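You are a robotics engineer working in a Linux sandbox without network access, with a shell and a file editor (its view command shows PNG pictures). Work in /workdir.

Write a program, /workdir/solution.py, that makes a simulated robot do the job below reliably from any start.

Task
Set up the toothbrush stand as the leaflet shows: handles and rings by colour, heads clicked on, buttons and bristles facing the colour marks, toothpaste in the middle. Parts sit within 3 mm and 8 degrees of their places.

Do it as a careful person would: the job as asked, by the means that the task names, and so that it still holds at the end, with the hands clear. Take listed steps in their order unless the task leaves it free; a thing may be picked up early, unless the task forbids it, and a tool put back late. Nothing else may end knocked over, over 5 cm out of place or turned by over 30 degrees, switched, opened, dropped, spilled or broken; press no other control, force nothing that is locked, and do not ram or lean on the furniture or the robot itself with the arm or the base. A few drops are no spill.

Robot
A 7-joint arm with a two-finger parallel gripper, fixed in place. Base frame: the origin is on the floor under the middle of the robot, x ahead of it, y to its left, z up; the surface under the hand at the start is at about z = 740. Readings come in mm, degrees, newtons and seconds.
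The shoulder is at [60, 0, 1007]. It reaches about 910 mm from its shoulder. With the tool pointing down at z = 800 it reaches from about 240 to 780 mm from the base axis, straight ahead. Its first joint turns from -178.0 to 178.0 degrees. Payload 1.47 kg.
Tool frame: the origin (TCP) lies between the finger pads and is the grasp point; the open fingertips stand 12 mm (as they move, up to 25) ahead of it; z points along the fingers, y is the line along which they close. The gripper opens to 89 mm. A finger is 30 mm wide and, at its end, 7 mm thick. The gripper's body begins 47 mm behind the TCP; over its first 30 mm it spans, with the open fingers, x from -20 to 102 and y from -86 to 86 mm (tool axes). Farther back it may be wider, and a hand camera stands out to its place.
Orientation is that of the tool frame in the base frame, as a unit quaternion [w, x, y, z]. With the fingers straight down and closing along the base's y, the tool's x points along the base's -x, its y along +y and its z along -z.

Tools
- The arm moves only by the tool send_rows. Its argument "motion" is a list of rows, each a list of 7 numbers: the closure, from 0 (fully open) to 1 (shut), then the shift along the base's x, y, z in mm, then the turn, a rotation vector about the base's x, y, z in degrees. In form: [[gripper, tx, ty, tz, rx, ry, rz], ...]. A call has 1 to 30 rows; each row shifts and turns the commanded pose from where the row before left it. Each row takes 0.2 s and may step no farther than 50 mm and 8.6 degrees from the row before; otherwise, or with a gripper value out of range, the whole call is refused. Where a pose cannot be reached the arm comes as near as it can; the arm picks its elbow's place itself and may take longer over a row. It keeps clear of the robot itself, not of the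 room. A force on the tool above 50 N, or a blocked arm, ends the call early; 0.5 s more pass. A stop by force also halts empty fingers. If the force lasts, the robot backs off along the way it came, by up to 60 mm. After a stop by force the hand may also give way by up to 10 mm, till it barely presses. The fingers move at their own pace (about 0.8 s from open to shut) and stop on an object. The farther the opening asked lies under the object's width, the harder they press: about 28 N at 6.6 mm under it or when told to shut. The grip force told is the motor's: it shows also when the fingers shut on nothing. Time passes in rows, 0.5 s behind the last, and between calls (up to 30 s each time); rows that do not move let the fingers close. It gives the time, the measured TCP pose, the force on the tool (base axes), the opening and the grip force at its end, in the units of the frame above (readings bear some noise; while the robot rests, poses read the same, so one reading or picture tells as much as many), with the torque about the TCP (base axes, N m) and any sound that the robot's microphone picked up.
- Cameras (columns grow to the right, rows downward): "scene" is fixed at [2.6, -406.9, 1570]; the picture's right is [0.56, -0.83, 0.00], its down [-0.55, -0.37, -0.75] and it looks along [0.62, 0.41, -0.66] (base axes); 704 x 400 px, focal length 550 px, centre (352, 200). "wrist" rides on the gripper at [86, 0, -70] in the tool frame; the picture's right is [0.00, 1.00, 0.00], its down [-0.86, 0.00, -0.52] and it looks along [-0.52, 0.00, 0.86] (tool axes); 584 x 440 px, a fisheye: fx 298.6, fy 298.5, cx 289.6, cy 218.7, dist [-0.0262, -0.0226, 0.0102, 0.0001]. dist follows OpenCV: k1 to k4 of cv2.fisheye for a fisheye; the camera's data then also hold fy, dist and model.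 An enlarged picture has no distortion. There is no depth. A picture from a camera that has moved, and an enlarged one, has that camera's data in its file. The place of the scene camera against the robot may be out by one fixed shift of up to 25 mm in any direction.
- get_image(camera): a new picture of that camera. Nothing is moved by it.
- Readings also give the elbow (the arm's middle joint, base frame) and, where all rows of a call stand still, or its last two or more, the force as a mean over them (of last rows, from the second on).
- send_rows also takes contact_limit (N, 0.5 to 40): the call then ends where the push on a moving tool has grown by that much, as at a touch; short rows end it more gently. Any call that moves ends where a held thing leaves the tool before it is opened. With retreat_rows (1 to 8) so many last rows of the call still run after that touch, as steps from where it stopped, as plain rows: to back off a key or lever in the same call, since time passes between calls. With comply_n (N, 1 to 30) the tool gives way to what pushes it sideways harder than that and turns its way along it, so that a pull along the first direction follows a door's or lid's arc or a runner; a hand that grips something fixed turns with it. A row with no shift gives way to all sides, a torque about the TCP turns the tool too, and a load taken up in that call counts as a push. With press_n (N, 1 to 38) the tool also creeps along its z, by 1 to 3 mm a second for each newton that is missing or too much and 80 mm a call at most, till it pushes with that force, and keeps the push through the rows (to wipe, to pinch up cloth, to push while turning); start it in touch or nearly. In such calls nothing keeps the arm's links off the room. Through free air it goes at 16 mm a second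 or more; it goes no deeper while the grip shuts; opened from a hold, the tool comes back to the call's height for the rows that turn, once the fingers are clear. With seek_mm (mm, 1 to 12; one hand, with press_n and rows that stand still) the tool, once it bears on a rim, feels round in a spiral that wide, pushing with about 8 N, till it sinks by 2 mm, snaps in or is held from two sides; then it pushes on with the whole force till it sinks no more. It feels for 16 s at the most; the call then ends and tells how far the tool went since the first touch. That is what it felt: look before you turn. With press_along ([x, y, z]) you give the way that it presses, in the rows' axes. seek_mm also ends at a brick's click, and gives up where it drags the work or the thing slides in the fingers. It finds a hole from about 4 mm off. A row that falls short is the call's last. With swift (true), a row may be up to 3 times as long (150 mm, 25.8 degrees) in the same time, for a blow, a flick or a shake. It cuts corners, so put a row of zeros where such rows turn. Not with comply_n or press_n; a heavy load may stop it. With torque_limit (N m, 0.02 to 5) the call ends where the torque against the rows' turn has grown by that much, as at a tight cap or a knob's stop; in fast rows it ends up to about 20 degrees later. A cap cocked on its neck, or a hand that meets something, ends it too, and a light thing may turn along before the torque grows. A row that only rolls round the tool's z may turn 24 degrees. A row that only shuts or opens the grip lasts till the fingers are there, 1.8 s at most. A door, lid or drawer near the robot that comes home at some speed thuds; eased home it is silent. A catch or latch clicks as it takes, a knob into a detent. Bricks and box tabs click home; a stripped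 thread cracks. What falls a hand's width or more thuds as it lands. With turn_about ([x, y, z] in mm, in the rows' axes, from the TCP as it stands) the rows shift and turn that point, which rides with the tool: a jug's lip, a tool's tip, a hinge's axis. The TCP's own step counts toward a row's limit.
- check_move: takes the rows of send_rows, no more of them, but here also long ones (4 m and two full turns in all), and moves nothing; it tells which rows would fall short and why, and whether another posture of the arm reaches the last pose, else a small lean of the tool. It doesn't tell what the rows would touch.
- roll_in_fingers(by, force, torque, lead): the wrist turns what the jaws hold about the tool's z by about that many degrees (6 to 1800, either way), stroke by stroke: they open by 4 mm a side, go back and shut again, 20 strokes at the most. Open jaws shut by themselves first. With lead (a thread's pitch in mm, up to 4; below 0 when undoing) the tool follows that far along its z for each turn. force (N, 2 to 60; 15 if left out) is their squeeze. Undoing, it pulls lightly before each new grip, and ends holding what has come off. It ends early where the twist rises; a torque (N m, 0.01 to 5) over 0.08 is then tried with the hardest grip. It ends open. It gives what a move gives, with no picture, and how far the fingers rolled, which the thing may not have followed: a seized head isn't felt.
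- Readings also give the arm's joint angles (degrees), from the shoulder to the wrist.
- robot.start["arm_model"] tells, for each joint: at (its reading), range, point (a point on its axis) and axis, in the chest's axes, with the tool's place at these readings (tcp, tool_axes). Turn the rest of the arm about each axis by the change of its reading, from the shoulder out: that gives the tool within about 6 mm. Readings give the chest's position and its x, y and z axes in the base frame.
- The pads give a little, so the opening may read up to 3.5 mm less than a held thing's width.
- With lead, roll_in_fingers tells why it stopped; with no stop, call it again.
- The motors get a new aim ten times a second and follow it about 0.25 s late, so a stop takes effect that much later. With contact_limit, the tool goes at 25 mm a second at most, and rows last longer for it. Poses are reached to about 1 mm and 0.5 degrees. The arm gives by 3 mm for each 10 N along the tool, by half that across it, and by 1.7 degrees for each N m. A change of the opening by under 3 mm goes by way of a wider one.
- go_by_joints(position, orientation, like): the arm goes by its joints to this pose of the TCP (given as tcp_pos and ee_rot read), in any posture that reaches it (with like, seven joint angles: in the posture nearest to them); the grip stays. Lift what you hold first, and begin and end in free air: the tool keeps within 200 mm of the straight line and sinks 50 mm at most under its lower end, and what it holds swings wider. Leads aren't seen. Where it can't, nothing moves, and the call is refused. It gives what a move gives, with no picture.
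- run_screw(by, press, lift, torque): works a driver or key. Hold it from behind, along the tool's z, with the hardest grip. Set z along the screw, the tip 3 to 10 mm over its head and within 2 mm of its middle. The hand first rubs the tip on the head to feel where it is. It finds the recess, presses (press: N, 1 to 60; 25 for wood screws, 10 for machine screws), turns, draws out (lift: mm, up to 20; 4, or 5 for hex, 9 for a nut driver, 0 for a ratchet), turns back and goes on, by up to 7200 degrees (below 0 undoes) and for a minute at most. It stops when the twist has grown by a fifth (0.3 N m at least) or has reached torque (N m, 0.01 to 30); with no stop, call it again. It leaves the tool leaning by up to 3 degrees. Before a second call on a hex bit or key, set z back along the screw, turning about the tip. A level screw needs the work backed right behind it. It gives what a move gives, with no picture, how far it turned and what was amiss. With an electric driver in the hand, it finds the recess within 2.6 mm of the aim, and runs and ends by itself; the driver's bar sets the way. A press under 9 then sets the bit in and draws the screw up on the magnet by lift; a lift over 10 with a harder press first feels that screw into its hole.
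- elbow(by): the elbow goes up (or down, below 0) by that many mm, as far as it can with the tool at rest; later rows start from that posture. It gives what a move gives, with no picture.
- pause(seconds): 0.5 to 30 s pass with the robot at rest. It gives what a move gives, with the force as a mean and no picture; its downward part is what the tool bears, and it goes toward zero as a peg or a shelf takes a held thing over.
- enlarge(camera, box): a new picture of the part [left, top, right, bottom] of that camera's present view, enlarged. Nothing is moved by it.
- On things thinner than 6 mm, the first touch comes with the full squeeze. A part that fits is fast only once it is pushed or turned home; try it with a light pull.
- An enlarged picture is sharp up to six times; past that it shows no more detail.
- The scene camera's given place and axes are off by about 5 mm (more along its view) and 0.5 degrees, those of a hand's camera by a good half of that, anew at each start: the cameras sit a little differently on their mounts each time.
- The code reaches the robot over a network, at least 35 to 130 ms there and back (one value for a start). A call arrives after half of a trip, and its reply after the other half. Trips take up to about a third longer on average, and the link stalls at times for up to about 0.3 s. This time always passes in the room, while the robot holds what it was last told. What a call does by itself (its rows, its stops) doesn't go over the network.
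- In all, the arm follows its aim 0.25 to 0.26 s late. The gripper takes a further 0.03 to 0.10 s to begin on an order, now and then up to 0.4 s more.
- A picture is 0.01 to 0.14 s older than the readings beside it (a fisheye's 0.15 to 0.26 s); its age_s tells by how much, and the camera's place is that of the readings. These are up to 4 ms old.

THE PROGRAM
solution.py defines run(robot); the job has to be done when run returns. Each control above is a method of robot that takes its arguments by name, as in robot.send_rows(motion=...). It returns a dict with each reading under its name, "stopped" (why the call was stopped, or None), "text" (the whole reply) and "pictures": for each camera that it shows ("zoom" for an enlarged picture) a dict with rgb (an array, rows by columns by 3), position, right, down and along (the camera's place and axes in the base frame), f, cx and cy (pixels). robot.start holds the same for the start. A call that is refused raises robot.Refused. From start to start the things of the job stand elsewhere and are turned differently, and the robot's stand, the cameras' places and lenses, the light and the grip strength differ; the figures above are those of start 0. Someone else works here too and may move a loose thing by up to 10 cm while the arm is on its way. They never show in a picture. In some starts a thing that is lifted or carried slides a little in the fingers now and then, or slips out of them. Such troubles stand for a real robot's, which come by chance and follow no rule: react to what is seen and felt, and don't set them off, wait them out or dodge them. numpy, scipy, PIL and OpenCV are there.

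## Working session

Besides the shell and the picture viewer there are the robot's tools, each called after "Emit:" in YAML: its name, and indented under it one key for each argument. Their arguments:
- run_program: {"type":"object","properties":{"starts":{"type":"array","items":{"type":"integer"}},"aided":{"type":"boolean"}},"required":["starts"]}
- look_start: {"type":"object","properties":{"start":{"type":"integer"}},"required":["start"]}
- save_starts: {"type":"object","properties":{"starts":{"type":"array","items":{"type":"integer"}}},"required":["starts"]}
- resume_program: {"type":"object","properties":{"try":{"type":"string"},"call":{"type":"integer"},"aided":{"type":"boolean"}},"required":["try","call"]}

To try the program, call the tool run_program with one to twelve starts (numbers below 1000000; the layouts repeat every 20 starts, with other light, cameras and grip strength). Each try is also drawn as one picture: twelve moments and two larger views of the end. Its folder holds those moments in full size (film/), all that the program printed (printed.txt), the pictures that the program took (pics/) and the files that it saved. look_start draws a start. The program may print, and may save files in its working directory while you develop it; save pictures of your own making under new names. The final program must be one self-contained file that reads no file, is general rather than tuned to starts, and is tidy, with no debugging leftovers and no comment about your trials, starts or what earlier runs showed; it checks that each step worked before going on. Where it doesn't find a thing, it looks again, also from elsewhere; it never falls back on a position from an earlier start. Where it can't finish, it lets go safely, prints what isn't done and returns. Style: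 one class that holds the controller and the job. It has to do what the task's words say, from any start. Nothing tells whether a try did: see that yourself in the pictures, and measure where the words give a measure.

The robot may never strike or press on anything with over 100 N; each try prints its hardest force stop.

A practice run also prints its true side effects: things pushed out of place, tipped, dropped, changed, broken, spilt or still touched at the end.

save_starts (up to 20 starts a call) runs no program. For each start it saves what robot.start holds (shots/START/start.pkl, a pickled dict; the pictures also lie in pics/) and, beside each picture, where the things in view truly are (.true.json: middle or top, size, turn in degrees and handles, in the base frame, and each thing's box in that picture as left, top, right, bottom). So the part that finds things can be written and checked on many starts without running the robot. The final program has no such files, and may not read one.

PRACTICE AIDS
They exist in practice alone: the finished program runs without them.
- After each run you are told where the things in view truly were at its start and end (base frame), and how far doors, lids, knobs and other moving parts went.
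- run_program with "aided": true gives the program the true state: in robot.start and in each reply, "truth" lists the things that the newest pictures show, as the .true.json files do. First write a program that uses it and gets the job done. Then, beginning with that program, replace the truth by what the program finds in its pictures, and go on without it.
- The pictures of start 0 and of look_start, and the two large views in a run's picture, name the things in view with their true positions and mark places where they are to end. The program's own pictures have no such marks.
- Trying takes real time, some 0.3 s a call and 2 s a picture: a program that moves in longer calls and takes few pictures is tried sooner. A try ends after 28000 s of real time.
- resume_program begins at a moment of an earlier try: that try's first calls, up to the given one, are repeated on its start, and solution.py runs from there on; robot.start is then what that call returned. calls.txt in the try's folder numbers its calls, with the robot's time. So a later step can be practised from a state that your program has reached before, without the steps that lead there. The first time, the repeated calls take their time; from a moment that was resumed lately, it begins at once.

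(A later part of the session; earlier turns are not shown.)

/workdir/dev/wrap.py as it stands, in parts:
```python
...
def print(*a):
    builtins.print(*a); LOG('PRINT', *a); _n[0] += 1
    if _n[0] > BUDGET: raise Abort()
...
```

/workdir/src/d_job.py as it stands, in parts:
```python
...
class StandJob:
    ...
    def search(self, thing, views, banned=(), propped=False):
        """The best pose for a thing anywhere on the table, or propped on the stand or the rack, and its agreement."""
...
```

```bash
cd /workdir; python - <<'E'
import re,numpy as np
for s in (9,20,47):
    L=open(f'runs/034_start{s}/log.txt').read().split('\n'); print('==',s); shown=-1
    for i,l in enumerate(L):
        m=re.search(r' F (\[.*?\])',l)
        big=m and np.linalg.norm(eval(m.group(1)))>14 and not re.search(r'r\d+ (17|28) ',l)
        if big or 'fell short' in l or ('force' in l and 'r' in l and m and 'contact' not in l and 'touch' not in l):
            for k in range(max(i-4,shown+1),i+1): print(k,L[k][:210])
            shown=i; print()
E
```

```text
== 9
67    .72 send_rows2 t122 r164  [740.0, -147.7, 925.7] F [0.3, -0.3, -1.2] op 23.6 q [  6  43 -16  70 -20  61  84] 
68    .73 send_rows2 t123 r165  [740.2, -147.0, 925.1] F [0.7, 0.2, -1.6] op 23.6 q [  6  42 -16  71 -20  60  84] 
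69 H28 red handle ['0.61', '0.62', '0.62', '0.54', '0.45'] was err [-0.5  0.9 -0.7] yaw 1 tilt 0/0 now err [-0.7  1.2 -0.3] yaw 1 tilt 0/0
70    .75 send_rows2 t124 r170 4 [740.3, -147.0, 924.7] F [0.4, -0.7, -1.2] op 23.6 q [  6  42 -16  71 -20  60  84] 
71    .76 send_rows25 t129 r177 4 [741.1, -147.4, 891.4] F [1.2, 0.0, 0.1] op 23.6 q [  6  44 -16  74 -21  56  86] stopped in row 21: the force on the tool changed by as much as was asked; the commanded pose now l

105    .108 send_rows2 t188 r251  [717.5, -93.3, 924.7] F [0.2, 0.8, -1.6] op 23.4 q [ 14  33 -24  86   1  50  45] 
106    .109 send_rows2 t189 r252  [718.4, -92.7, 924.1] F [0.1, 0.6, -1.5] op 23.4 q [ 14  33 -24  86   1  50  45] 
107 H42 teal handle ['0.64'] was err [-0.1  1.   1.2] yaw -1 tilt 0/0 now err [-0.1  0.7  1.2] yaw -1 tilt 0/0
108    .111 send_rows2 t190 r256 4 [718.5, -92.8, 923.9] F [0.5, 0.1, -0.5] op 23.4 q [ 14  33 -24  86   1  50  44] 
109    .112 send_rows25 t195 r262 4 [718.3, -92.7, 890.8] F [-0.4, -0.5, -0.6] op 23.4 q [ 14  35 -24  89   1  46  45] stopped in row 21: the force on the tool changed by as much as was asked; the commanded pose no

139 H56 purple handle ['0.62', '0.62', '0.60', '0.33', '0.34'] was err [-0.4  0.1  0.7] yaw -1 tilt 0/0 now err [-0.5  0.5  0.9] yaw -1 tilt 0/0
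140    .141 send_rows2 t243 r333 4 [672.2, 30.2, 923.7] F [-1.1, -0.1, -0.8] op 23.7 q [ 31  24 -28 100  -5  47  59] 
141    .142 send_rows2 t244 r335  [672.8, 31.4, 922.8] F [0.3, 0.8, -1.6] op 23.7 q [ 31  24 -28 100  -5  48  59] 
142    .143 send_rows2 t245 r336  [672.8, 30.5, 923.3] F [-1.5, -0.5, -0.7] op 23.7 q [ 31  24 -28 100  -5  48  59] 
143    .144 send_rows25 t250 r343 4 [673.1, 30.2, 890.0] F [-0.3, 0.0, 0.6] op 23.7 q [ 30  27 -27 102  -4  43  59] stopped in row 21: the force on the tool changed by as much as was asked; the commanded pose now l

178    .177 send_rows2 t301 r406  [653.0, 81.7, 924.1] F [-0.1, 0.5, -0.6] op 23.5 q [-16  30  23  87   7  66 -99] 
179    .178 send_rows2 t302 r407  [654.5, 81.2, 924.6] F [0.4, -0.2, -0.8] op 23.5 q [ -16   30   23   87    7   66 -100] 
180    .179 send_rows2 t303 r408  [653.5, 82.5, 924.8] F [0.1, -0.5, -1.0] op 23.5 q [-16  30  23  87   7  66 -99] 
181    .180 send_rows2 t304 r409  [653.1, 81.3, 924.9] F [-0.1, 0.2, -1.0] op 23.5 q [-16  30  23  87   7  66 -99] 
182    .181 send_rows25 t309 r415 4 [653.3, 80.8, 890.3] F [0.0, -0.3, -0.1] op 23.5 q [ -16   32   23   90    7   62 -100] stopped in row 21: the force on the tool changed by as much as was asked; the commanded po

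215    .212 send_rows2 t352 r470  [744.0, -152.5, 964.6] F [0.1, 0.9, -0.1] op 19.0 q [ -8  37 -10  70  14  60 -31] 
216    .213 send_rows2 t353 r472  [742.6, -153.3, 964.3] F [0.2, 0.1, 0.3] op 19.0 q [ -8  37 -10  70  14  60 -31] 
217    .214 send_rows2 t354 r473  [742.7, -153.1, 963.1] F [0.7, -0.3, 0.1] op 19.0 q [ -8  37 -10  70  14  60 -31] 
218    .215 send_rows2 t355 r474  [743.3, -153.1, 963.9] F [-0.9, -0.8, -1.0] op 19.0 q [ -8  37 -10  70  15  60 -31] 
219    .216 send_rows23 t360 r482 4 [744.0, -152.8, 932.0] F [-0.1, -0.6, 0.4] op 19.0 q [ -8  38 -10  73  15  56 -32] stopped in row 20: the force on the tool changed by as much as was asked; the commanded pose no

246    .240 send_rows2 t390 r517  [720.3, -94.6, 963.1] F [0.0, -0.2, -0.2] op 19.6 q [ -6  33  -8  75  18  64 -59] 
247    .241 send_rows2 t391 r518  [721.2, -94.7, 963.4] F [-0.5, 0.1, -0.4] op 19.6 q [ -6  33  -8  75  18  64 -60] 
248 H99 teal ring ['0.40', '0.42'] was err [-0.8  0.7 -0.3] yaw 0 tilt 0/1 now err [-0.9  0.6 -0.2] yaw 0 tilt 0/1 host q0.92 err [-0.4  1.  -0.3] yaw -0 tilt 0/0
249    .243 send_rows2 t392 r521 4 [721.1, -94.7, 963.3] F [0.6, -0.7, -0.6] op 19.6 q [ -6  33  -8  75  18  64 -60] 
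250    .244 send_rows23 t396 r527 4 [721.6, -94.6, 931.8] F [0.0, -1.5, 0.8] op 19.6 q [ -5  34 -10  79  20  60 -62] stopped in row 19: the force on the tool changed by as much as was asked; the commanded pose now 

274    .265 send_rows2 t424 r563  [674.4, 27.7, 964.6] F [0.2, -0.6, -0.4] op 18.8 q [  8  19  -9  97  13  52 -37] 
275 H113 purple ring ['0.58'] was err [-1.4  0.6  0.2] yaw 0 tilt 0/0 now err [-1.2  0.8 -0. ] yaw 0 tilt 0/0 host q0.94 err [-0.4  0.7 -0.3] yaw 0 tilt 0/0
276    .267 send_rows2 t425 r567 4 [673.7, 27.5, 964.2] F [0.9, 0.5, 0.2] op 18.8 q [  8  19  -9  97  13  52 -37] 
277    .268 send_rows2 t426 r568  [674.8, 27.1, 964.4] F [-0.8, 0.0, 0.1] op 18.8 q [  8  19  -9  96  13  52 -37] 
278    .269 send_rows23 t430 r575 4 [675.4, 26.9, 933.0] F [0.1, -0.3, 0.4] op 18.8 q [ 10  21 -11  99  15  48 -39] stopped in row 19: the force on the tool changed by as much as was asked; the commanded pose now l

308    .296 send_rows2 t464 r619  [653.9, 87.3, 963.6] F [-0.2, -0.4, 0.0] op 19.5 q [ 13  18  -9  98  16  55 -54] 
309 H127 orange ring ['0.48', '0.49'] was err [-0.8  0.3 -1.2] yaw 0 tilt 0/1 now err [-1.   0.1 -1. ] yaw 0 tilt 0/1 host q0.90 err [ 0.3  1.  -0.3] yaw 0 tilt 0/0
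310    .298 send_rows2 t465 r622 4 [653.4, 87.3, 963.8] F [0.5, -0.4, 0.1] op 19.5 q [ 13  18  -9  98  16  55 -54] 
311    .299 send_rows2 t466 r623  [653.2, 86.7, 963.7] F [0.2, -0.2, -1.0] op 19.5 q [ 12  18  -9  98  17  55 -54] 
312    .300 send_rows23 t471 r628 4 [653.7, 86.6, 931.5] F [-0.6, -0.6, 0.1] op 19.5 q [ 15  20 -11 101  19  51 -57] stopped in row 19: the force on the tool changed by as much as was asked; the commanded pose now 

600 H264 head ['0.64', '0.64'] was err [0.3 0.8 0. ] yaw -0 tilt 0/0 now err [-0.5  1.6 -0.8] yaw -1 tilt 1/0
601    .536 send_rows4 t911 r1295 4 [454.0, -276.7, 775.0] F [0.5, -1.0, 0.6] op 13.2 q [-14  19 -17 131 -28  26  93] 
602    .537 send_rows2 t912 r1297  [453.9, -276.8, 775.0] F [-0.2, -0.2, 0.0] op 13.2 q [-14  19 -17 131 -28  26  93] 
603    .538 send_rows2 t913 r1299  [454.2, -275.7, 776.0] F [-0.6, -0.1, 0.6] op 13.2 q [-13  19 -18 131 -29  26  94] 
604    .539 send_rows10 t915 r1301 4 [454.5, -275.8, 770.8] F [-0.3, 0.4, 0.2] op 13.2 q [-13  20 -18 131 -29  25  94] stopped in row 5: the force on the tool changed by as much as was asked; the commanded pose now

632    .565 send_rows2 t960 r1380  [721.2, -95.0, 965.2] F [-0.2, 0.0, 0.6] op 13.4 q [ 11  30 -20  84  -5  54  43] 
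633 H277 head ['0.57', '0.57'] was err [-1.1  1.3 -1. ] yaw -1 tilt 0/1 now err [-1.2  1.2 -0.8] yaw -1 tilt 0/1 host q0.82 err [-0.7  1.4 -0.3] yaw 0 tilt 0/0
634    .567 send_rows2 t962 r1386 4 [720.2, -94.8, 965.2] F [-0.6, -0.9, -0.1] op 13.4 q [ 11  30 -20  84  -5  54  43] 
635    .568 send_rows2 t963 r1388  [720.8, -94.6, 965.0] F [-0.3, 0.6, 0.1] op 13.4 q [ 10  30 -19  84  -4  53  43] 
636    .569 send_rows19 t965 r1394 4 [721.2, -93.9, 953.2] F [0.1, -0.5, -1.5] op 13.4 q [ 10  30 -19  85  -4  51  43] stopped in row 10: the force on the tool changed by as much as was asked; the commanded pose no

637    .570 send_rows22 t970 r1408 17 [724.1, -94.5, 943.1] F [-0.2, -0.2, 1.6] op 13.4 q [ 10  31 -19  86  -4  49  43] stopped in row 20: the force on the tool changed by as much as was asked; the commanded pose n

671    .598 send_rows12 t1019 r1473  [636.9, -194.9, 843.7] F [0.5, 0.1, -0.4] op 77.4 q [ -3  25 -19 114  60  27  97] 
672    .599 elbow0 t1020 r1474  [637.0, -194.9, 843.9] F [-0.6, -0.7, -1.0] op 77.4 q [ -3  25 -19 114  60  27  98] 
673 M294 head  P155 f1088 ok q 0.84 0.56 moved [-0.6 -0.4  0.7] [-0.3 -0.2 -0.6] faced err [-1.   0.6  0.2] yaw 60 tilt 91/91
674    .601 send_rows1 t1021 r1477  [638.2, -193.9, 839.4] F [0.2, 0.0, -0.2] op 77.4 q [ -3  26 -18 114  62  26  96] 
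675    .602 send_rows16 t1025 r1481 5 [679.7, -184.2, 773.7] F [-0.2, -0.8, 0.6] op 77.4 q [ -6  39 -13 104  68  23  92] stopped in row 16: the force on the tool changed by as much as was asked; the commanded pose 

676    .603 send_rows2 t1026 r1484  [678.5, -184.5, 773.5] F [1.0, 0.9, 3.0] op 77.9 q [ -6  39 -13 104  69  23  92] 
677    .604 send_rows2 t1027 r1485  [679.0, -184.7, 773.2] F [0.6, 0.8, 4.6] op 78.4 q [ -6  39 -13 104  69  23  92] 
678    .605 send_rows1 t1028 r1487  [677.6, -186.3, 773.7] F [-0.2, -0.7, 1.1] op 51.9 q [ -6  39 -13 104  68  24  92] stopped in row 1: the force on the tool passed its limit at 50 N (the readings are from after t

722    .644 send_rows2 t1110 r1602  [525.5, -131.9, 779.7] F [0.2, 0.3, 0.1] op 11.1 q [ -4  22  -2 125 -49  43 -54] 
723    .645 send_rows2 t1111 r1603  [524.2, -131.4, 778.5] F [-0.2, -0.4, -0.6] op 11.1 q [ -4  22  -2 125 -50  43 -53] 
724    .646 send_rows2 t1112 r1604  [525.0, -131.7, 779.3] F [0.0, -0.4, 0.4] op 11.1 q [ -4  22  -2 125 -50  42 -53] 
725    .647 send_rows2 t1113 r1605  [524.5, -131.6, 779.4] F [0.3, -0.4, 0.2] op 11.1 q [ -4  22  -2 125 -50  43 -53] 
726    .648 send_rows10 t1115 r1607 4 [524.6, -131.5, 774.3] F [0.3, -0.4, 0.5] op 11.1 q [ -4  23  -2 125 -50  42 -52] stopped in row 6: the force on the tool changed by as much as was asked; the commanded pose no

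750    .670 send_rows10 t1156 r1653  [449.1, -136.8, 839.6] F [-0.9, 0.2, 0.1] op 11.6 q [ -27   15   -8  123   34   68 -119] 
751    .671 send_rows13 t1159 r1658  [495.8, -183.8, 783.7] F [0.9, 0.0, 0.4] op 11.6 q [ -40   32   -7  120   69   71 -151] 
752 H336 head ['0.69', '0.70', '0.72', '0.70', '0.71'] was err [-0.1  0.1  0.6] yaw -0 tilt 0/0 now err [-0.5  0.8 -2.7] yaw 1 tilt 0/0
753    .673 send_rows3 t1161 r1662 4 [497.4, -184.1, 775.4] F [0.0, -0.4, 0.3] op 11.6 q [ -40   33   -6  119   70   71 -152] 
754    .674 send_rows10 t1163 r1665 4 [497.2, -183.8, 768.9] F [-0.3, -0.8, 0.4] op 11.6 q [ -40   34   -6  119   70   71 -152] stopped in row 6: the force on the tool changed by as much as was asked; the commanded

782    .700 send_rows2 t1207 r1727  [675.9, 27.7, 965.2] F [0.7, -0.1, 0.4] op 12.9 q [ -9  16  14 104  -8  42   9] 
783 H357 head ['0.51', '0.50', '0.00', '0.00', '0.51'] was err [-2.2  0.8 -1.1] yaw -0 tilt 0/1 now err [-2.2  0.7 -0.8] yaw 0 tilt 1/1 host q0.78 err [-0.4  0.5 -0.2] yaw 1 tilt 0/0
784    .702 send_rows2 t1209 r1734 4 [675.7, 27.5, 965.3] F [0.0, -0.1, -0.3] op 12.9 q [-10  16  14 104  -8  42   9] 
785    .703 send_rows2 t1210 r1736  [675.7, 27.6, 965.2] F [0.7, -1.1, 0.6] op 12.9 q [-10  16  14 104  -8  42   9] 
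786    .704 send_rows19 t1212 r1743 4 [675.6, 27.9, 952.3] F [-1.2, 0.1, -1.2] op 12.9 q [ -9  16  14 106  -8  40  10] stopped in row 10: the force on the tool changed by as much as was asked; the commanded pose no

787    .705 send_rows21 t1217 r1757 17 [678.2, 29.0, 942.3] F [-1.1, -0.2, 1.1] op 12.9 q [ -9  17  13 107  -9  36  10] stopped in row 19: the force on the tool changed by as much as was asked; the commanded pose n

1352 H626 head ['0.51', '0.48', '0.41', '0.45', '0.51'] was err [-0.5  1.2 -1.2] yaw 5 tilt 90/89 now err [-1.5  0.7 -0.5] yaw 3 tilt 90/89
1353    .1220 send_rows4 t2136 r2993 4 [538.3, -87.7, 774.9] F [0.4, 0.3, 0.9] op 11.6 q [  6  33   1 112 -50  65 126] 
1354    .1221 send_rows2 t2137 r2995  [538.8, -88.9, 774.0] F [0.0, -0.4, 0.6] op 11.6 q [  6  33   1 112 -50  65 126] 
1355    .1222 send_rows2 t2138 r2996  [538.8, -87.8, 774.6] F [0.4, 0.2, -0.5] op 11.6 q [  6  33   1 111 -50  65 126] 
1356    .1223 send_rows10 t2140 r2998 4 [538.7, -87.6, 770.0] F [-0.4, -0.1, 0.1] op 11.6 q [  6  34   1 111 -50  65 127] stopped in row 5: the force on the tool changed by as much as was asked; the commanded pose n

1398    .1263 send_rows12 t2213 r3072  [481.7, -136.5, 806.7] F [0.2, 0.0, -0.6] op 11.5 q [ -16   35  -11   98   18   84 -121] 
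1399    .1264 send_rows13 t2216 r3076  [527.0, -149.3, 781.5] F [0.8, 0.5, 0.6] op 11.5 q [ -35   52   -2   83   41   95 -150] 
1400 H646 head ['0.63', '0.64', '0.64', '0.66', '0.66'] was err [ 0.1 -0.   1.2] yaw 2 tilt 0/0 now err [-0.4  0.5 -2.7] yaw 0 tilt 1/0
1401    .1266 send_rows3 t2218 r3080 4 [527.0, -148.6, 775.2] F [0.1, -1.1, 0.8] op 11.5 q [ -35   53   -2   83   41   95 -150] 
1402    .1267 send_rows10 t2219 r3082 4 [526.9, -148.6, 769.2] F [0.0, 0.4, -0.2] op 11.5 q [ -35   54   -2   82   41   94 -150] stopped in row 6: the force on the tool changed by as much as was asked; the commanded

1442    .1305 send_rows3 t2280 r3156 4 [744.1, -153.5, 964.3] F [-0.3, -0.7, -0.1] op 13.0 q [ -6  42 -19  63  32  69 -72] 
1443    .1306 send_rows2 t2281 r3158  [743.0, -153.3, 965.3] F [0.6, 0.6, -0.6] op 13.0 q [ -7  42 -19  62  32  71 -72] 
1444 H670 head ['0.60', '0.61'] was err [-1.3 -1.3 -1.8] yaw -0 tilt 0/1 now err [-1.4 -1.1 -2. ] yaw -0 tilt 0/1 host q0.84 err [ 0.3  0.9 -0.3] yaw 0 tilt 0/0
1445    .1308 send_rows2 t2282 r3163 4 [743.1, -153.3, 965.4] F [0.2, -0.3, 0.3] op 13.0 q [ -7  42 -19  62  32  71 -72] 
1446    .1309 send_rows19 t2285 r3168 4 [743.7, -152.7, 951.8] F [-0.2, 0.7, -0.2] op 13.0 q [ -6  42 -19  64  32  68 -73] stopped in row 11: the force on the tool changed by as much as was asked; the commanded pose

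1447    .1310 send_rows21 t2290 r3183 17 [743.8, -153.8, 941.8] F [-1.3, -0.2, 1.0] op 13.0 q [ -7  42 -18  66  32  66 -74] stopped in row 21: the force on the tool changed by as much as was asked; the commanded pos

1568    .1412 send_rows3 t2434 r3383 4 [688.9, -35.4, 911.6] F [-0.4, 0.1, -1.3] op 35.6 q [ -6  18   3 116  80  16 -97] 
1569    .1413 send_rows2 t2435 r3384  [688.6, -36.3, 912.4] F [-0.1, -0.7, -2.3] op 35.6 q [ -6  18   2 116  80  17 -97] 
1570 H741 paste ['0.28', '0.46', '0.46', '0.46', '0.46'] was err [-1.9 -0.9 -8.9] yaw 0 tilt 0/1 now err [-1.6 -0.9 -0.2] yaw 0 tilt 1/1
1571    .1415 send_rows3 t2436 r3388 4 [689.4, -35.7, 904.1] F [0.7, 0.0, -1.2] op 35.6 q [ -5  19   2 115  78  16 -95] 
1572    .1416 send_rows23 t2441 r3394 4 [689.7, -36.3, 873.9] F [0.3, -0.8, 0.2] op 35.6 q [  -6   23    4  114   85   15 -103] stopped in row 19: the force on the tool changed by as much as was asked; the commanded

== 20
58 H28 orange handle ['0.63'] was err [ 0.2 -0.3  0.6] yaw -1 tilt 0/0 now err [ 0.2 -0.5  0.5] yaw -1 tilt 0/0
59    .64 send_rows2 t100 r137 4 [775.8, 123.7, 923.0] F [-0.3, 0.4, -0.8] op 23.8 q [ -5  44  21  69  -9  52 -19] 
60    .65 send_rows2 t101 r138  [775.8, 123.7, 923.0] F [0.1, -0.1, -0.9] op 23.8 q [ -5  44  21  69  -9  52 -19] 
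61    .66 send_rows2 t102 r140  [775.7, 123.7, 923.5] F [-0.6, -0.2, -1.3] op 23.8 q [ -6  44  21  70  -8  52 -19] 
62    .67 send_rows25 t106 r146 4 [776.4, 124.5, 889.9] F [-0.6, 0.0, -0.3] op 23.8 q [ -6  45  20  72  -9  47 -19] stopped in row 21: the force on the tool changed by as much as was asked; the commanded pose now 

98    .101 send_rows11 t164 r223  [610.8, -123.3, 956.9] F [0.2, 1.2, -1.8] op 23.8 q [-22  11   7 108  11  50 -44] 
99    .102 send_rows13 t168 r227  [449.2, -275.8, 883.7] F [0.7, -0.9, -0.8] op 23.8 q [-36   3  -4 132  25  39 -79] 
100 H40 purple handle ['0.61'] was err [0.5 0.1 0.2] yaw -1 tilt 0/0 now err [0.6 0.1 0.3] yaw -1 tilt 1/0
101    .104 send_rows4 t169 r231 4 [448.7, -276.4, 872.3] F [-0.2, 0.1, -1.4] op 23.8 q [-36   4  -4 132  28  37 -81] 
< truncated lines 131-316 >
...5.1] F [-0.2, 0.3, -1.0] op 19.1 q [ 15  41 -18  69  23  48 -24] 
227    .224 send_rows23 t341 r444 4 [805.8, 65.3, 933.2] F [-0.2, 1.0, 0.5] op 19.1 q [ 15  42 -17  72  23  44 -26] stopped in row 19: the force on the tool changed by as much as was asked; the commanded pose now l

259    .253 send_rows2 t379 r490  [744.1, 68.4, 964.6] F [0.1, 1.1, 0.7] op 18.9 q [ 19  36 -23  73  24  62 -44] 
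260 H91 teal ring ['0.39', '0.40'] was err [ 0.7  1.  -0.7] yaw 0 tilt 1/0 now err [ 0.6  0.9 -0.6] yaw 0 tilt 1/0 host q0.90 err [ 0.9  2.2 -0.3] yaw -0 tilt 0/0
261    .255 send_rows2 t380 r493 4 [744.1, 69.5, 964.6] F [-0.1, -0.8, 0.2] op 18.9 q [ 19  36 -23  73  24  62 -44] 
262    .256 send_rows2 t381 r494  [744.2, 68.6, 963.6] F [-0.4, 1.0, -0.2] op 18.9 q [ 18  36 -22  73  24  62 -45] 
263    .257 send_rows23 t385 r501 4 [744.8, 68.6, 932.3] F [0.5, 0.2, 0.4] op 18.9 q [ 18  38 -22  76  25  58 -46] stopped in row 19: the force on the tool changed by as much as was asked; the commanded pose now li

308    .298 send_rows4 t440 r572 4 [612.6, 75.6, 964.0] F [0.3, 0.8, 0.1] op 19.2 q [  6   8  -1 112  10  48 -38] 
309    .299 send_rows2 t441 r573  [613.2, 76.8, 964.0] F [-0.2, -0.6, 1.0] op 19.2 q [  6   8  -1 112  10  48 -37] 
310 H115 purple ring ['0.59'] was err [0.1 0.5 0. ] yaw 0 tilt 0/1 now err [ 0.3  0.7 -0.1] yaw 0 tilt 0/1 host q0.92 err [ 0.2  1.9 -0.3] yaw 0 tilt 0/0
311    .301 send_rows2 t442 r576 4 [613.2, 76.7, 964.0] F [0.1, 0.8, 0.5] op 19.2 q [  6   8  -1 112  10  48 -37] 
312    .302 send_rows23 t447 r584 4 [613.1, 76.7, 932.1] F [-0.1, -0.2, 0.5] op 19.2 q [  6  10   0 114  10  43 -38] stopped in row 19: the force on the tool changed by as much as was asked; the commanded pose now 

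352    .351 send_rows2 t501 r665  [551.0, 81.1, 963.6] F [0.4, -0.3, -0.3] op 19.2 q [  8  -1  -2 122  15  51 -60] 
353    .352 send_rows2 t502 r667  [551.0, 81.2, 963.5] F [0.7, 0.3, 0.0] op 19.2 q [  8  -1  -2 122  15  51 -60] 
354    .353 send_rows2 t503 r668  [552.1, 81.8, 963.4] F [0.0, 0.7, 0.1] op 19.2 q [  8  -1  -2 122  14  50 -59] 
355    .354 send_rows2 t504 r670  [552.0, 81.0, 964.1] F [1.0, 0.0, -0.2] op 19.2 q [  8   0  -2 121  14  51 -60] 
356    .355 send_rows23 t509 r678 4 [552.1, 80.4, 932.1] F [0.2, -0.5, 0.1] op 19.2 q [  8   2  -2 124  16  46 -62] stopped in row 19: the force on the tool changed by as much as was asked; the commanded pose now l

615    .605 send_rows2 t946 r1326  [742.3, 77.7, 966.2] F [-0.7, -0.4, -0.1] op 13.3 q [ 33  48 -27  60 -20  74  92] 
616    .606 send_rows2 t948 r1329  [742.3, 77.7, 966.1] F [0.1, -0.7, 0.4] op 13.3 q [ 33  48 -27  60 -20  74  92] 
617    .607 send_rows2 t948 r1331  [743.3, 77.9, 966.0] F [-0.4, 0.4, -0.6] op 13.3 q [ 33  49 -27  59 -20  74  91] 
618    .608 send_rows2 t949 r1334  [742.9, 77.2, 966.4] F [-0.4, 0.5, 0.1] op 13.3 q [ 33  48 -27  59 -20  74  92] 
619    .609 send_rows19 t951 r1340 4 [743.6, 77.3, 960.6] F [-0.6, 1.2, 0.7] op 13.3 q [ 33  49 -27  60 -20  74  92] stopped in row 6: the force on the tool changed by as much as was asked; the commanded pose now l

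623    .613 send_rows2 t956 r1354  [743.1, 78.1, 965.9] F [-0.1, 0.5, 0.5] op 13.3 q [ 33  48 -27  60 -20  74  91] 
624 H208 head ['0.74', '0.76'] was err [ 0.5  1.5 -1. ] yaw 0 tilt 0/1 now err [ 0.4  0.6 -1.6] yaw 0 tilt 1/1 host q0.61 err [ 0.7  4.9 -0.3] yaw -1 tilt 0/0
625    .615 send_rows2 t957 r1360 4 [743.2, 78.0, 965.9] F [-0.8, 0.4, 0.4] op 13.3 q [ 33  48 -27  60 -20  74  91] 
626    .616 send_rows2 t958 r1362  [743.2, 77.8, 966.7] F [0.4, 0.1, 0.8] op 13.3 q [ 33  48 -27  60 -20  74  91] 
627    .617 send_rows19 t960 r1369 4 [743.5, 77.5, 960.4] F [0.2, -0.3, -0.4] op 13.3 q [ 33  48 -27  61 -20  73  92] stopped in row 7: the force on the tool changed by as much as was asked; the commanded pose now 

634    .624 send_rows2 t967 r1392  [745.3, 71.3, 965.8] F [0.8, 0.6, 0.1] op 13.3 q [ 33  48 -28  60 -21  74  92] 
635    .625 send_rows2 t968 r1394  [744.4, 70.8, 965.2] F [-0.9, -0.3, -0.7] op 13.3 q [ 33  48 -28  60 -21  73  92] 
636    .626 send_rows2 t969 r1397  [744.3, 70.8, 965.4] F [0.5, -0.4, 0.1] op 13.3 q [ 34  48 -28  61 -21  73  92] 
637    .627 send_rows2 t970 r1399  [744.2, 71.3, 965.7] F [-0.2, 0.4, 0.5] op 13.3 q [ 34  48 -28  61 -21  73  92] 
638    .628 send_rows19 t972 r1406 4 [744.6, 72.2, 952.5] F [0.3, -0.1, -1.9] op 13.3 q [ 34  48 -28  62 -21  71  93] stopped in row 10: the force on the tool changed by as much as was asked; the commanded pose now

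639    .629 send_rows21 t977 r1418 17 [745.8, 72.2, 942.2] F [-0.6, -0.2, 1.1] op 13.3 q [ 34  49 -28  63 -21  70  94] stopped in row 19: the force on the tool changed by as much as was asked; the commanded pose no

702    .669 send_rows2 t1065 r1546  [461.8, 260.3, 770.4] F [0.4, -0.7, -0.1] op 12.2 q [ 73  45 -18 106 -46  73 146] 
703    .670 send_rows2 t1066 r1548  [461.6, 260.1, 771.7] F [-0.1, -0.3, -0.4] op 12.2 q [ 73  45 -19 106 -46  73 146] 
704    .671 send_rows2 t1067 r1549  [461.5, 261.1, 770.3] F [0.1, 0.0, -0.1] op 12.2 q [ 73  45 -18 106 -46  73 146] 
705    .672 send_rows2 t1068 r1550  [461.5, 261.0, 770.4] F [0.3, -0.1, 0.3] op 12.2 q [ 73  45 -18 106 -46  73 146] 
706    .673 send_rows10 t1070 r1553 4 [460.6, 261.0, 765.4] F [-0.2, 0.8, 0.8] op 12.2 q [ 73  46 -18 105 -46  73 146] stopped in row 5: the force on the tool changed by as much as was asked; the commanded pose now

742    .707 send_rows2 t1127 r1626 4 [613.0, 76.7, 965.6] F [0.1, 0.3, 0.6] op 13.2 q [ 23  11 -22 108  26  55 -77] 
743    .708 send_rows2 t1128 r1628  [613.0, 76.6, 965.7] F [0.5, 0.1, -0.5] op 13.2 q [ 23  11 -22 108  26  55 -77] 
744    .709 send_rows2 t1129 r1630  [613.5, 76.8, 966.0] F [0.7, -0.2, 0.4] op 13.2 q [ 23  11 -22 108  26  55 -77] 
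745    .710 send_rows2 t1130 r1633  [613.3, 77.4, 965.8] F [0.4, -0.4, -0.4] op 13.2 q [ 23  12 -22 107  26  56 -77] 
746    .711 send_rows19 t1132 r1640 4 [613.5, 78.0, 953.0] F [0.0, -0.8, -1.7] op 13.2 q [ 26  13 -26 108  28  55 -79] stopped in row 10: the force on the tool changed by as much as was asked; the commanded pose no

747    .712 send_rows21 t1136 r1651 17 [615.3, 77.8, 942.6] F [0.0, 0.1, 0.6] op 13.2 q [ 26  13 -26 109  29  53 -80] stopped in row 18: the force on the tool changed by as much as was asked; the commanded pose now

830 PLAN head NONE
831    .793 send_rows1 t1288 r1867  [516.7, -130.3, 979.8] F [0.6, -0.2, 0.5] op 0.0 q [   4   12  -42  109   46   85 -127] 
832    .794 send_rows12 t1292 r1870  [507.8, -38.1, 835.8] F [1.2, 0.6, -0.2] op 0.0 q [  8  26 -37 122  65  81 -94] 
833    .795 elbow0 t1293 r1871  [508.1, -38.3, 835.4] F [-1.0, 0.6, 0.8] op 0.0 q [ -2  23 -27 122  62  77 -92] 
834    .796 send_rows17 t1297 r1875 5 [520.1, 28.6, 784.9] F [-1.7, -0.8, 0.7] op 0.0 q [  2  28 -21 124  71  69 -95] stopped in row 17: the force on the tool changed by as much as was asked; the commanded pose now

1104    .1099 send_rows4 t1812 r2568 4 [519.0, -160.6, 774.7] F [0.1, -0.5, 0.0] op 13.3 q [-24  29  -7 113  40  58  64] 
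1105    .1100 send_rows2 t1813 r2569  [518.9, -160.5, 774.9] F [-0.1, -0.3, 0.8] op 13.3 q [-24  29  -7 113  40  58  64] 
1106    .1101 send_rows2 t1814 r2570  [519.8, -159.4, 774.9] F [0.2, -0.4, -0.1] op 13.3 q [-25  29  -7 113  40  58  64] 
1107    .1102 send_rows2 t1815 r2571  [519.7, -159.4, 774.9] F [0.9, 0.3, -0.7] op 13.3 q [-25  29  -7 113  40  58  64] 
1108    .1103 send_rows10 t1816 r2573 4 [519.1, -159.8, 771.0] F [-0.8, 0.0, 0.8] op 13.3 q [-25  30  -7 113  41  58  64] stopped in row 4: the force on the tool changed by as much as was asked; the commanded pose n

1165    .1159 send_rows10 t1898 r2671  [546.8, -85.3, 956.3] F [0.1, -0.3, 0.5] op 77.5 q [-11   7 -13 114  37  67  32] 
1166    .1160 send_rows13 t1901 r2673  [556.3, -32.6, 844.4] F [0.0, -0.2, 0.9] op 77.5 q [ -6  16  -9 121  44  51  61] 
1167 M439 head  P327 f1081 ok q 0.79 0.46 moved [ 0.1 -0.7 -0.7] [ 0.1 -0.2 -0.6] faced err [ 0.1 -0.5  0.8] yaw -3 tilt 91/90
1168    .1162 send_rows1 t1902 r2675  [556.4, -31.1, 839.0] F [-0.6, 0.4, 0.1] op 77.8 q [ -6  16  -9 122  45  50  61] 
1169    .1163 send_rows16 t1906 r2678 5 [568.5, 7.0, 773.3] F [-0.4, 0.6, -0.1] op 77.8 q [ -6  25  -2 121  51  41  57] stopped in row 16: the force on the tool changed by as much as was asked; the commanded pose no

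1170    .1164 send_rows2 t1907 r2679  [568.6, 7.1, 773.1] F [-0.2, 1.1, 2.4] op 77.8 q [ -6  25  -2 121  51  41  57] 
1171    .1165 send_rows2 t1908 r2681  [568.8, 7.3, 772.9] F [-0.4, 1.1, 4.8] op 78.2 q [ -7  26  -2 121  51  42  57] 
1172    .1166 send_rows1 t1910 r2683  [569.6, 3.9, 778.1] F [-4.2, -2.0, 14.2] op 0.1 q [ -7  25  -2 121  51  42  57] 

1173    .1167 send_rows3 t1911 r2684  [569.3, 3.2, 778.8] F [0.0, 0.5, 0.9] op 0.1 q [ -7  25  -2 121  51  42  57] stopped in row 3: the held thing left the tool; the commanded pose is now the measured one
1174 PRINT Setback: the arm fell short of its aim.

1205    .1192 send_rows11 t1957 r2732  [575.2, -62.5, 963.6] F [0.6, -0.2, 0.1] op 76.8 q [ -9  13 -12 105  37  73  29] 
1206    .1193 send_rows14 t1961 r2734  [583.4, -34.8, 844.2] F [0.0, -0.2, 0.2] op 76.8 q [ -5  22 -11 113  43  57  58] 
1207 M452 head  P333 f1082 ok q 0.78 0.53 moved [-0.1 -1.2 -0.2] [ 0.  -0.3 -0.5] faced err [ 0.3 -1.   0.1] yaw 8 tilt 91/91
1208    .1195 send_rows1 t1962 r2736  [584.2, -33.6, 839.2] F [0.1, -0.2, -0.5] op 76.8 q [ -5  22 -11 113  44  56  58] 
1209    .1196 send_rows16 t1966 r2739 5 [592.7, 6.1, 773.6] F [-0.2, -0.1, 0.5] op 77.1 q [ -3  30  -7 113  50  47  55] stopped in row 16: the force on the tool changed by as much as was asked; the commanded pose no

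1210    .1197 send_rows2 t1967 r2740  [592.0, 5.8, 773.5] F [0.9, 0.7, 2.6] op 77.1 q [ -3  30  -7 114  50  47  55] 
1211    .1198 send_rows2 t1968 r2742  [592.8, 6.1, 773.3] F [0.3, 0.6, 5.4] op 77.8 q [ -3  30  -7 113  50  47  55] 
1212    .1199 send_rows1 t1969 r2744  [594.7, 3.2, 780.1] F [-3.3, -2.6, 17.9] op 0.1 q [ -3  29  -7 114  50  47  54] 

1213    .1200 send_rows3 t1970 r2746  [594.4, 3.1, 780.5] F [-0.6, 1.2, 2.6] op 0.1 q [ -3  29  -7 114  50  48  54] 
1214 PRINT Setback: the arm fell short of its aim.

1270    .1250 send_rows2 t2058 r2843  [511.0, -187.9, 773.1] F [-0.5, 0.7, -0.3] op 12.8 q [ -46   52    6   85   36   91 -147] 
1271    .1251 send_rows2 t2059 r2845  [510.9, -187.9, 773.1] F [0.6, -0.1, 1.6] op 12.8 q [ -46   52    6   85   36   91 -147] 
1272    .1252 send_rows2 t2060 r2846  [512.4, -186.6, 772.7] F [-0.3, -0.2, -0.5] op 12.8 q [ -46   52    6   85   36   90 -147] 
1273    .1253 send_rows2 t2061 r2848  [511.4, -187.0, 772.5] F [0.3, 0.0, -0.4] op 12.8 q [ -46   52    6   85   37   90 -147] 
1274    .1254 send_rows10 t2063 r2851 4 [511.5, -187.1, 765.9] F [-1.1, 0.3, 0.8] op 12.8 q [ -46   52    6   85   36   90 -147] stopped in row 7: the force on the tool changed by as much as was asked; the commanded

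1302    .1280 send_rows2 t2101 r2905  [552.4, 80.8, 965.4] F [0.6, -0.2, 0.9] op 13.0 q [ -2   0   6 121  21  52 -74] 
1303    .1281 send_rows2 t2102 r2907  [552.0, 81.7, 965.6] F [0.8, -0.1, -0.4] op 13.0 q [ -2  -1   6 121  21  52 -73] 
1304 H488 head ['0.71', '0.72'] was err [-0.4  0.1 -0.8] yaw -0 tilt 1/1 now err [-0.6  0.3 -0.8] yaw -0 tilt 1/1 host q0.82 err [ 0.4  1.7 -0.3] yaw -0 tilt 0/0
1305    .1283 send_rows2 t2103 r2913 4 [552.2, 81.7, 965.8] F [-0.1, 0.3, -0.4] op 13.0 q [ -2  -1   6 121  21  52 -73] 
1306    .1284 send_rows19 t2105 r2920 4 [552.5, 81.2, 952.9] F [0.1, -0.7, -1.3] op 13.0 q [ -2   0   6 122  22  50 -74] stopped in row 9: the force on the tool changed by as much as was asked; the commanded pose no

1307    .1285 send_rows21 t2109 r2933 17 [554.7, 80.9, 942.7] F [-0.5, 0.2, 0.1] op 13.0 q [ -2   1   6 124  22  47 -75] stopped in row 17: the force on the tool changed by as much as was asked; the commanded pose n

1337    .1310 send_rows12 t2156 r2987  [576.1, -69.3, 960.0] F [1.1, -1.0, 0.4] op 32.2 q [-10  11 -12 110  40  68  50] 
1338    .1311 send_rows14 t2160 r2990  [580.6, -40.9, 844.5] F [-0.1, -0.3, 0.1] op 32.2 q [ -6  19 -11 118  49  52  83] 
1339 M503 head  P357 f1180 ok q 0.86 0.54 moved [-0.6 -0.7 -1.1] [-0.5  0.2  0.2] faced err [-1.1 -0.7  0.1] yaw 57 tilt 91/91
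1340    .1313 send_rows1 t2161 r2992  [582.0, -38.0, 839.9] F [-0.3, -1.0, 0.1] op 32.7 q [ -5  20 -10 118  49  51  83] 
1341    .1314 send_rows16 t2165 r2996 5 [595.9, -0.6, 772.8] F [0.9, 0.3, 0.1] op 32.4 q [ -6  29  -4 116  55  42  80] stopped in row 16: the force on the tool changed by as much as was asked; the commanded pose now

1352    .1325 send_rows4 t2188 r3032 4 [500.9, -189.1, 770.8] F [0.0, 0.3, -0.2] op 11.0 q [ -56   41   11  108   50   72 -148] 
1353    .1326 send_rows2 t2189 r3033  [501.3, -188.8, 772.0] F [-0.6, 0.1, -0.5] op 11.0 q [ -56   41   11  108   50   72 -148] 
1354    .1327 send_rows2 t2190 r3034  [501.3, -188.8, 771.9] F [0.3, 0.4, -0.4] op 11.0 q [ -56   41   11  108   50   72 -148] 
1355    .1328 send_rows2 t2191 r3035  [501.4, -190.1, 772.1] F [0.0, 0.0, -0.5] op 11.0 q [ -56   41   11  107   49   73 -148] 
1356    .1329 send_rows10 t2193 r3037 4 [501.9, -190.7, 766.9] F [0.5, 0.6, 0.2] op 11.0 q [ -56   42   11  107   49   72 -148] stopped in row 6: the force on the tool changed by as much as was asked; the commanded 

1393    .1364 send_rows2 t2248 r3110  [806.6, 66.7, 965.2] F [-0.2, -0.3, 0.5] op 13.5 q [  1  46   6  58   1  58 -16] 
1394    .1365 send_rows2 t2249 r3113  [806.5, 66.8, 965.2] F [0.6, 0.3, 0.4] op 13.5 q [  1  46   6  58   1  58 -16] 
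1395    .1366 send_rows2 t2250 r3115  [806.5, 66.8, 965.2] F [1.0, 0.4, 0.1] op 13.5 q [  1  46   6  58   1  58 -16] 
1396    .1367 send_rows2 t2251 r3118  [805.9, 65.5, 964.7] F [0.0, -0.7, 0.8] op 13.5 q [  0  45   6  58   1  58 -16] 
1397    .1368 send_rows19 t2253 r3126 4 [806.0, 65.4, 953.6] F [0.4, 0.1, -1.3] op 13.5 q [  0  45   6  60   1  56 -16] stopped in row 10: the force on the tool changed by as much as was asked; the commanded pose no

1398    .1369 send_rows22 t2258 r3141 17 [809.0, 66.0, 942.6] F [-0.2, -0.5, 0.5] op 13.5 q [  0  46   6  62   2  53 -16] stopped in row 22: the force on the tool changed by as much as was asked; the commanded pose 

1426    .1394 send_rows4 t2298 r3185 4 [678.7, 64.2, 902.1] F [-0.3, 0.1, -1.6] op 35.9 q [ -23   38   20   86   36   67 -111] 
1427    .1395 send_rows2 t2299 r3186  [678.7, 63.6, 903.8] F [-0.8, -0.5, -1.9] op 35.9 q [ -23   38   20   86   36   67 -111] 
1428 H537 paste ['0.32', '0.32', '0.44', '0.43', '0.41'] was err [0.1 0.3 0.1] yaw 0 tilt 0/0 now err [0.1 0.3 0.1] yaw 0 tilt 0/0
1429    .1397 send_rows2 t2301 r3189 4 [678.7, 63.8, 903.7] F [0.8, 0.0, -1.6] op 35.9 q [ -23   38   20   86   36   67 -111] 
1430    .1398 send_rows23 t2305 r3196 4 [679.0, 63.8, 873.9] F [-0.5, 0.1, 0.3] op 35.9 q [ -21   40   18   86   38   65 -114] stopped in row 19: the force on the tool changed by as much as was asked; the commanded 
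```

```bash
cd /workdir; grep -B12 -m2 'fell short' runs/034_start20/log.txt | sed 's/q \[[^]]*\]//; s/the force on the tool changed.*/touch/' | cut -c1-170; grep -n -A32 'def finger_joints' src/a_shapes.py | cut -c1-130; grep -A18 'def hand_balls' src/a_shapes.py
```

```text
   .674 send_rows1 t1065 r1559  [484.6, 280.5, 963.6] F [-0.1, 0.3, -0.3] op 76.7  
   .675 send_rows13 t1068 r1562  [530.6, 313.3, 947.0] F [0.4, 0.0, -0.8] op 76.7  
   .676 elbow0 t1069 r1563  [530.8, 312.7, 946.6] F [0.3, 0.4, 0.5] op 76.7  
   .677 send_rows14 t1073 r1565  [554.3, 329.5, 860.5] F [0.2, 0.0, -0.6] op 76.7  
M315 head  P180 f1090 ok q 0.81 0.55 moved [-0.3 -0.4 -0.5] [-0.8 -1.8  1.8]  err [-0.2 -1.6 -1.2] yaw 1 tilt 96/94
   .679 send_rows2 t1074 r1569  [553.3, 327.8, 853.0] F [0.4, -0.3, -0.6] op 76.7  
   .680 send_rows16 t1078 r1572 5 [566.3, 279.3, 791.3] F [0.0, 0.0, 0.0] op 76.7  
   .681 send_rows2 t1079 r1573  [566.6, 280.8, 790.2] F [0.4, 0.3, 0.2] op 76.7  
   .682 send_rows2 t1080 r1574  [566.9, 280.6, 789.5] F [0.2, 0.1, 0.8] op 76.7  
   .683 send_rows2 t1081 r1575  [567.4, 280.9, 789.7] F [-0.2, 0.8, -0.4] op 76.7  
   .684 send_rows1 t1083 r1581  [562.6, 293.6, 796.6] F [-10.7, 10.3, 11.4] op 6.5  
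   .685 send_rows4 t1084 r1584  [562.8, 294.0, 798.1] F [0.3, 0.2, 4.1] op 0.0  
PRINT Setback: the arm fell short of its aim.
--
M409 head  P262 f1225 ok q 0.86 0.76 moved [ 0.3 -0.1 -1.4] [-8.7  3.4 -1.6]  err [ 1.1 -0.9 -1. ] yaw 2 tilt 95/95
G 922 []
PLAN head to table lean 75 slant -60 cost 18.7 [399.4 303.4 747.2]
   .923 send_rows1 t1464 r2075  [505.3, 288.4, 967.8] F [0.4, -0.6, -0.5] op 77.4  
   .924 send_rows18 t1469 r2079  [590.0, 312.9, 867.6] F [0.2, -0.9, -0.5] op 77.4  
   .925 elbow0 t1470 r2079  [590.0, 312.9, 867.8] F [-0.3, -0.2, 0.1] op 77.4  
M411 head  P264 f1103 ok q 0.78 0.48 moved [-0.2 -0.4  0.5] [-0.7 -0.2  0.7]  err [ 0.5 -1.5 -1. ] yaw 3 tilt 96/95
   .927 send_rows1 t1471 r2082  [590.0, 311.5, 863.8] F [0.3, -0.5, 0.0] op 77.4  
   .928 send_rows17 t1475 r2085 5 [585.3, 278.8, 790.4] F [0.6, 0.2, 0.7] op 77.4  
   .929 send_rows2 t1476 r2086  [584.9, 279.5, 790.1] F [0.4, -0.4, 0.3] op 77.4  
   .930 send_rows1 t1478 r2091  [586.6, 283.7, 798.1] F [-0.8, 2.0, 12.5] op 0.1  
   .931 send_rows3 t1479 r2094  [586.6, 283.8, 798.6] F [0.6, 0.3, 0.5] op 0.1  
PRINT Setback: the arm fell short of its aim.
280:def finger_joints(opening):
281-    """The linkage of one finger as (y, z) in the tool frame: tip, inner joint, outer joint, knuckle."""
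282-    swing = np.arcsin((opening / 2 - 9) / 55)
283-    outer = np.array([opening / 2 + 26, 55 * np.cos(swing) - 91])
284-    knuckle = np.array([35 + 51 * np.sin(swing + 0.43), 51 * np.cos(swing + 0.43) - 91])
285-    return outer + [-26, 61], outer + [-15, 15], outer, knuckle
286-
287-
288-def hand_pieces(opening):
289-    """The hand as the wrist camera sees it."""
290-    tip, inner, outer, knuckle = finger_joints(opening)
291-    finger = [block((-16, 16), tip[0] + np.array([0.5, 7.5]), tip[1] + np.array([-40, 0])),
292-              block((-9, 9), tip[0] + np.array([7.5, 14.5]), tip[1] + np.array([-45, -8]))]
293-    for first, second, half_width in ((inner, outer, 9), (outer, knuckle, 7), (inner, (20, -76), 14)):
294-        finger.append(np.concatenate([circle(7.5, x, 8)[:, [2, 0, 1]] + [0, *joint]
295-                                      for x in (-half_width, half_width) for joint in (first, second)]))
296-    body = [block((-21, 25), (y, y + 26), (-60, -46)) for y in range(-52, 52, 26)]
297-    return [corners * [1, side, 1] for corners in finger for side in (1, -1)] + body
298-
299-
300-def hand_balls(opening):
301-    """The hand as rows of (x, y, z, radius), and how many of them, at the front, are finger plates."""
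302-    tip, inner, outer, knuckle = finger_joints(opening)
303-    plate = [(x, tip[0] + y, tip[1] - z, 0) for x in (-15, -5, 5, 15) for y in (0, 7.5) for z in (0, 13, 26, 40)]
304-    links = [(x, tip[0] + 10.5, tip[1] - z, 4) for x in (-5, 5) for z in (12, 22, 32, 42)]
305-    for first, second, xs in ((inner, outer, (-2, 2)), (outer, knuckle, (0,)), (knuckle, (35, -91), (0,)),
306-                              (inner, (20, -76), (-7, 7))):
307-        links += [(x, y, z, 7.5) for x in xs for y, z in np.linspace(first, second, 5)]
308-    fingers = [(x, side * y, z, r) for x, y, z, r in plate + links for side in (1, -1)]
309-    body = [(x, y, -57, 10) for x in (-14, 0, 14) for y in np.linspace(-41, 41, 7)]
310-    body += [(0, y * (51 - r), z, r) for z, r in ((-73, 28), (-90, 31), (-110, 34), (-135, 38)) for y in (-1, 0, 1)]
311-    body += [(0, 0, -165, 42), (0, -45, -166, 14), (0, 45, -166, 14)]
312-    body += [(-46, y, z, 13) for y in (-8, 8) for z in (-90, -101, -112)]
def hand_balls(opening):
    """The hand as rows of (x, y, z, radius), and how many of them, at the front, are finger plates."""
    tip, inner, outer, knuckle = finger_joints(opening)
    plate = [(x, tip[0] + y, tip[1] - z, 0) for x in (-15, -5, 5, 15) for y in (0, 7.5) for z in (0, 13, 26, 40)]
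    links = [(x, tip[0] + 10.5, tip[1] - z, 4) for x in (-5, 5) for z in (12, 22, 32, 42)]
    for first, second, xs in ((inner, outer, (-2, 2)), (outer, knuckle, (0,)), (knuckle, (35, -91), (0,)),
                              (inner, (20, -76), (-7, 7))):
        links += [(x, y, z, 7.5) for x in xs for y, z in np.linspace(first, second, 5)]
    fingers = [(x, side * y, z, r) for x, y, z, r in plate + links for side in (1, -1)]
    body = [(x, y, -57, 10) for x in (-14, 0, 14) for y in np.linspace(-41, 41, 7)]
    body += [(0, y * (51 - r), z, r) for z, r in ((-73, 28), (-90, 31), (-110, 34), (-135, 38)) for y in (-1, 0, 1)]
    body += [(0, 0, -165, 42), (0, -45, -166, 14), (0, 45, -166, 14)]
    body += [(-46, y, z, 13) for y in (-8, 8) for z in (-90, -101, -112)]
    body += [(91, 0, -83, 22)] + [(x, 0, z, 9) for x, z in np.linspace((42, -118), (74, -97), 4)]
    return np.array(fingers + body, float), 2 * len(plate)


def arm_chain(start):
    model, chest = start["arm_model"], pose(start["chest position"], np.transpose(start["chest axes"]))
```

```bash
cd /workdir; for s in 9 47; do grep -E 'PLAN|op 7[678]\.[0-9] .*stopped|limit at 50' runs/034_start$s/log.txt | grep -B1 -E 'send_rows' | sed 's/q \[[^]]*\]//; s/the force on the tool changed.*/touch/' | cut -c1-150; done; grep -E 'handle on stand' runs/034_start20/log.txt | sed -n '25,50p' | awk '{print $1,$2,$6}' | tr '\n' ';'; echo; grep -E 'handle on stand|^CAL|^G ' runs/034_start20/log.txt | sed -n '/M2[5-9][0-9]/,/^CAL/p' | cut -c1-150 | head -24
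```

```text
PLAN head to table lean 60 slant 60 cost 15.5 [ 523.6 -160.2  747.2]
   .602 send_rows16 t1025 r1481 5 [679.7, -184.2, 773.7] F [-0.2, -0.8, 0.6] op 77.4  stopped in row 16: touch
   .605 send_rows1 t1028 r1487  [677.6, -186.3, 773.7] F [-0.2, -0.7, 1.1] op 51.9  stopped in row 1: the force on the tool passed its limit at 50 N (
PLAN head to table lean 60 slant 60 cost 15.2 [493.7 208.8 747.2]
   .1163 send_rows16 t1906 r2678 5 [568.5, 7.0, 773.3] F [-0.4, 0.6, -0.1] op 77.8  stopped in row 16: touch
--
PLAN head to table lean 60 slant 60 cost 14.6 [493.7 208.8 747.2]
   .1196 send_rows16 t1966 r2739 5 [592.7, 6.1, 773.6] F [-0.2, -0.1, 0.5] op 77.1  stopped in row 16: touch
M358 teal P200;M385 red P224;M391 red P228;M413 red P265;M438 red P271;M446 red P276;M452 red P279;M458 red P283;M475 red P301;M491 orange P308;M497 orange P311;M555 orange P323;M657 orange P364;M672 orange P370;M692 orange P376;M695 teal P377;M701 teal P380;M747 teal P386;M787 teal P425;M792 teal P428;M795 red P429;M801 red P432;M815 red P438;M835 red P444;M856 orange P451;M858 orange P452;
M255 orange handle on stand P140 f966 ok q 0.90 0.67 moved [ 0.2  0.4 -0. ] [ 0.1 -0.   0. ] faced err [-0.  -1.4 -0.2] yaw -0 tilt 1/0
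M265 orange handle on stand P145 f962 ok q 0.88 0.64 moved [-0.3  1.1  0. ] [-0.  0.  0.] faced err [-0.2 -0.3 -0.2] yaw -0 tilt 1/0
G 556 []
M282 purple handle on stand P167 f949 ok q 0.90 0.74 moved [0.1 0.5 0. ] [ 0.3 -0.  -0.2] faced err [-0.4 -1.1 -0.2] yaw -1 tilt 1/0
G 621 []
M302 purple handle on stand P173 f1342 ok q 0.91 0.71 moved [ 0.3 -0.6 -0. ] [-0.1 -0.4 -0.2] faced err [ 0.2 -1.5 -0.3] yaw 0 tilt 0/0
M309 teal handle on stand P176 f954 ok q 0.91 0.72 moved [-0.2  0.1  0. ] [ 0.3 -0.1 -0.2] faced err [-0.5 -1.3 -0.3] yaw 0 tilt 1/0
G 673 []
M317 teal handle on stand P181 f957 ok q 0.85 0.69 moved [ 9.1 -1.5  0.1] [-0.2  0.2 -2. ] faced err [-0.1 -1.6 -0.2] yaw 0 tilt 0/0
M332 teal handle on stand P184 f953 ok q 0.87 0.72 moved [0.2 0.2 0. ] [-0.1  0.  -0.4] faced err [ 0.1 -1.2 -0.2] yaw -0 tilt 0/0
G 721 []
CAL [1.22, -2.75, 1.71, 0.02, -0.11, 0.67] table 740.00 ('red', 'teal', 'purple', 'orange') (np.float64(0.6271618615936873), 0) [674.9 183.7 740. ] -2
```

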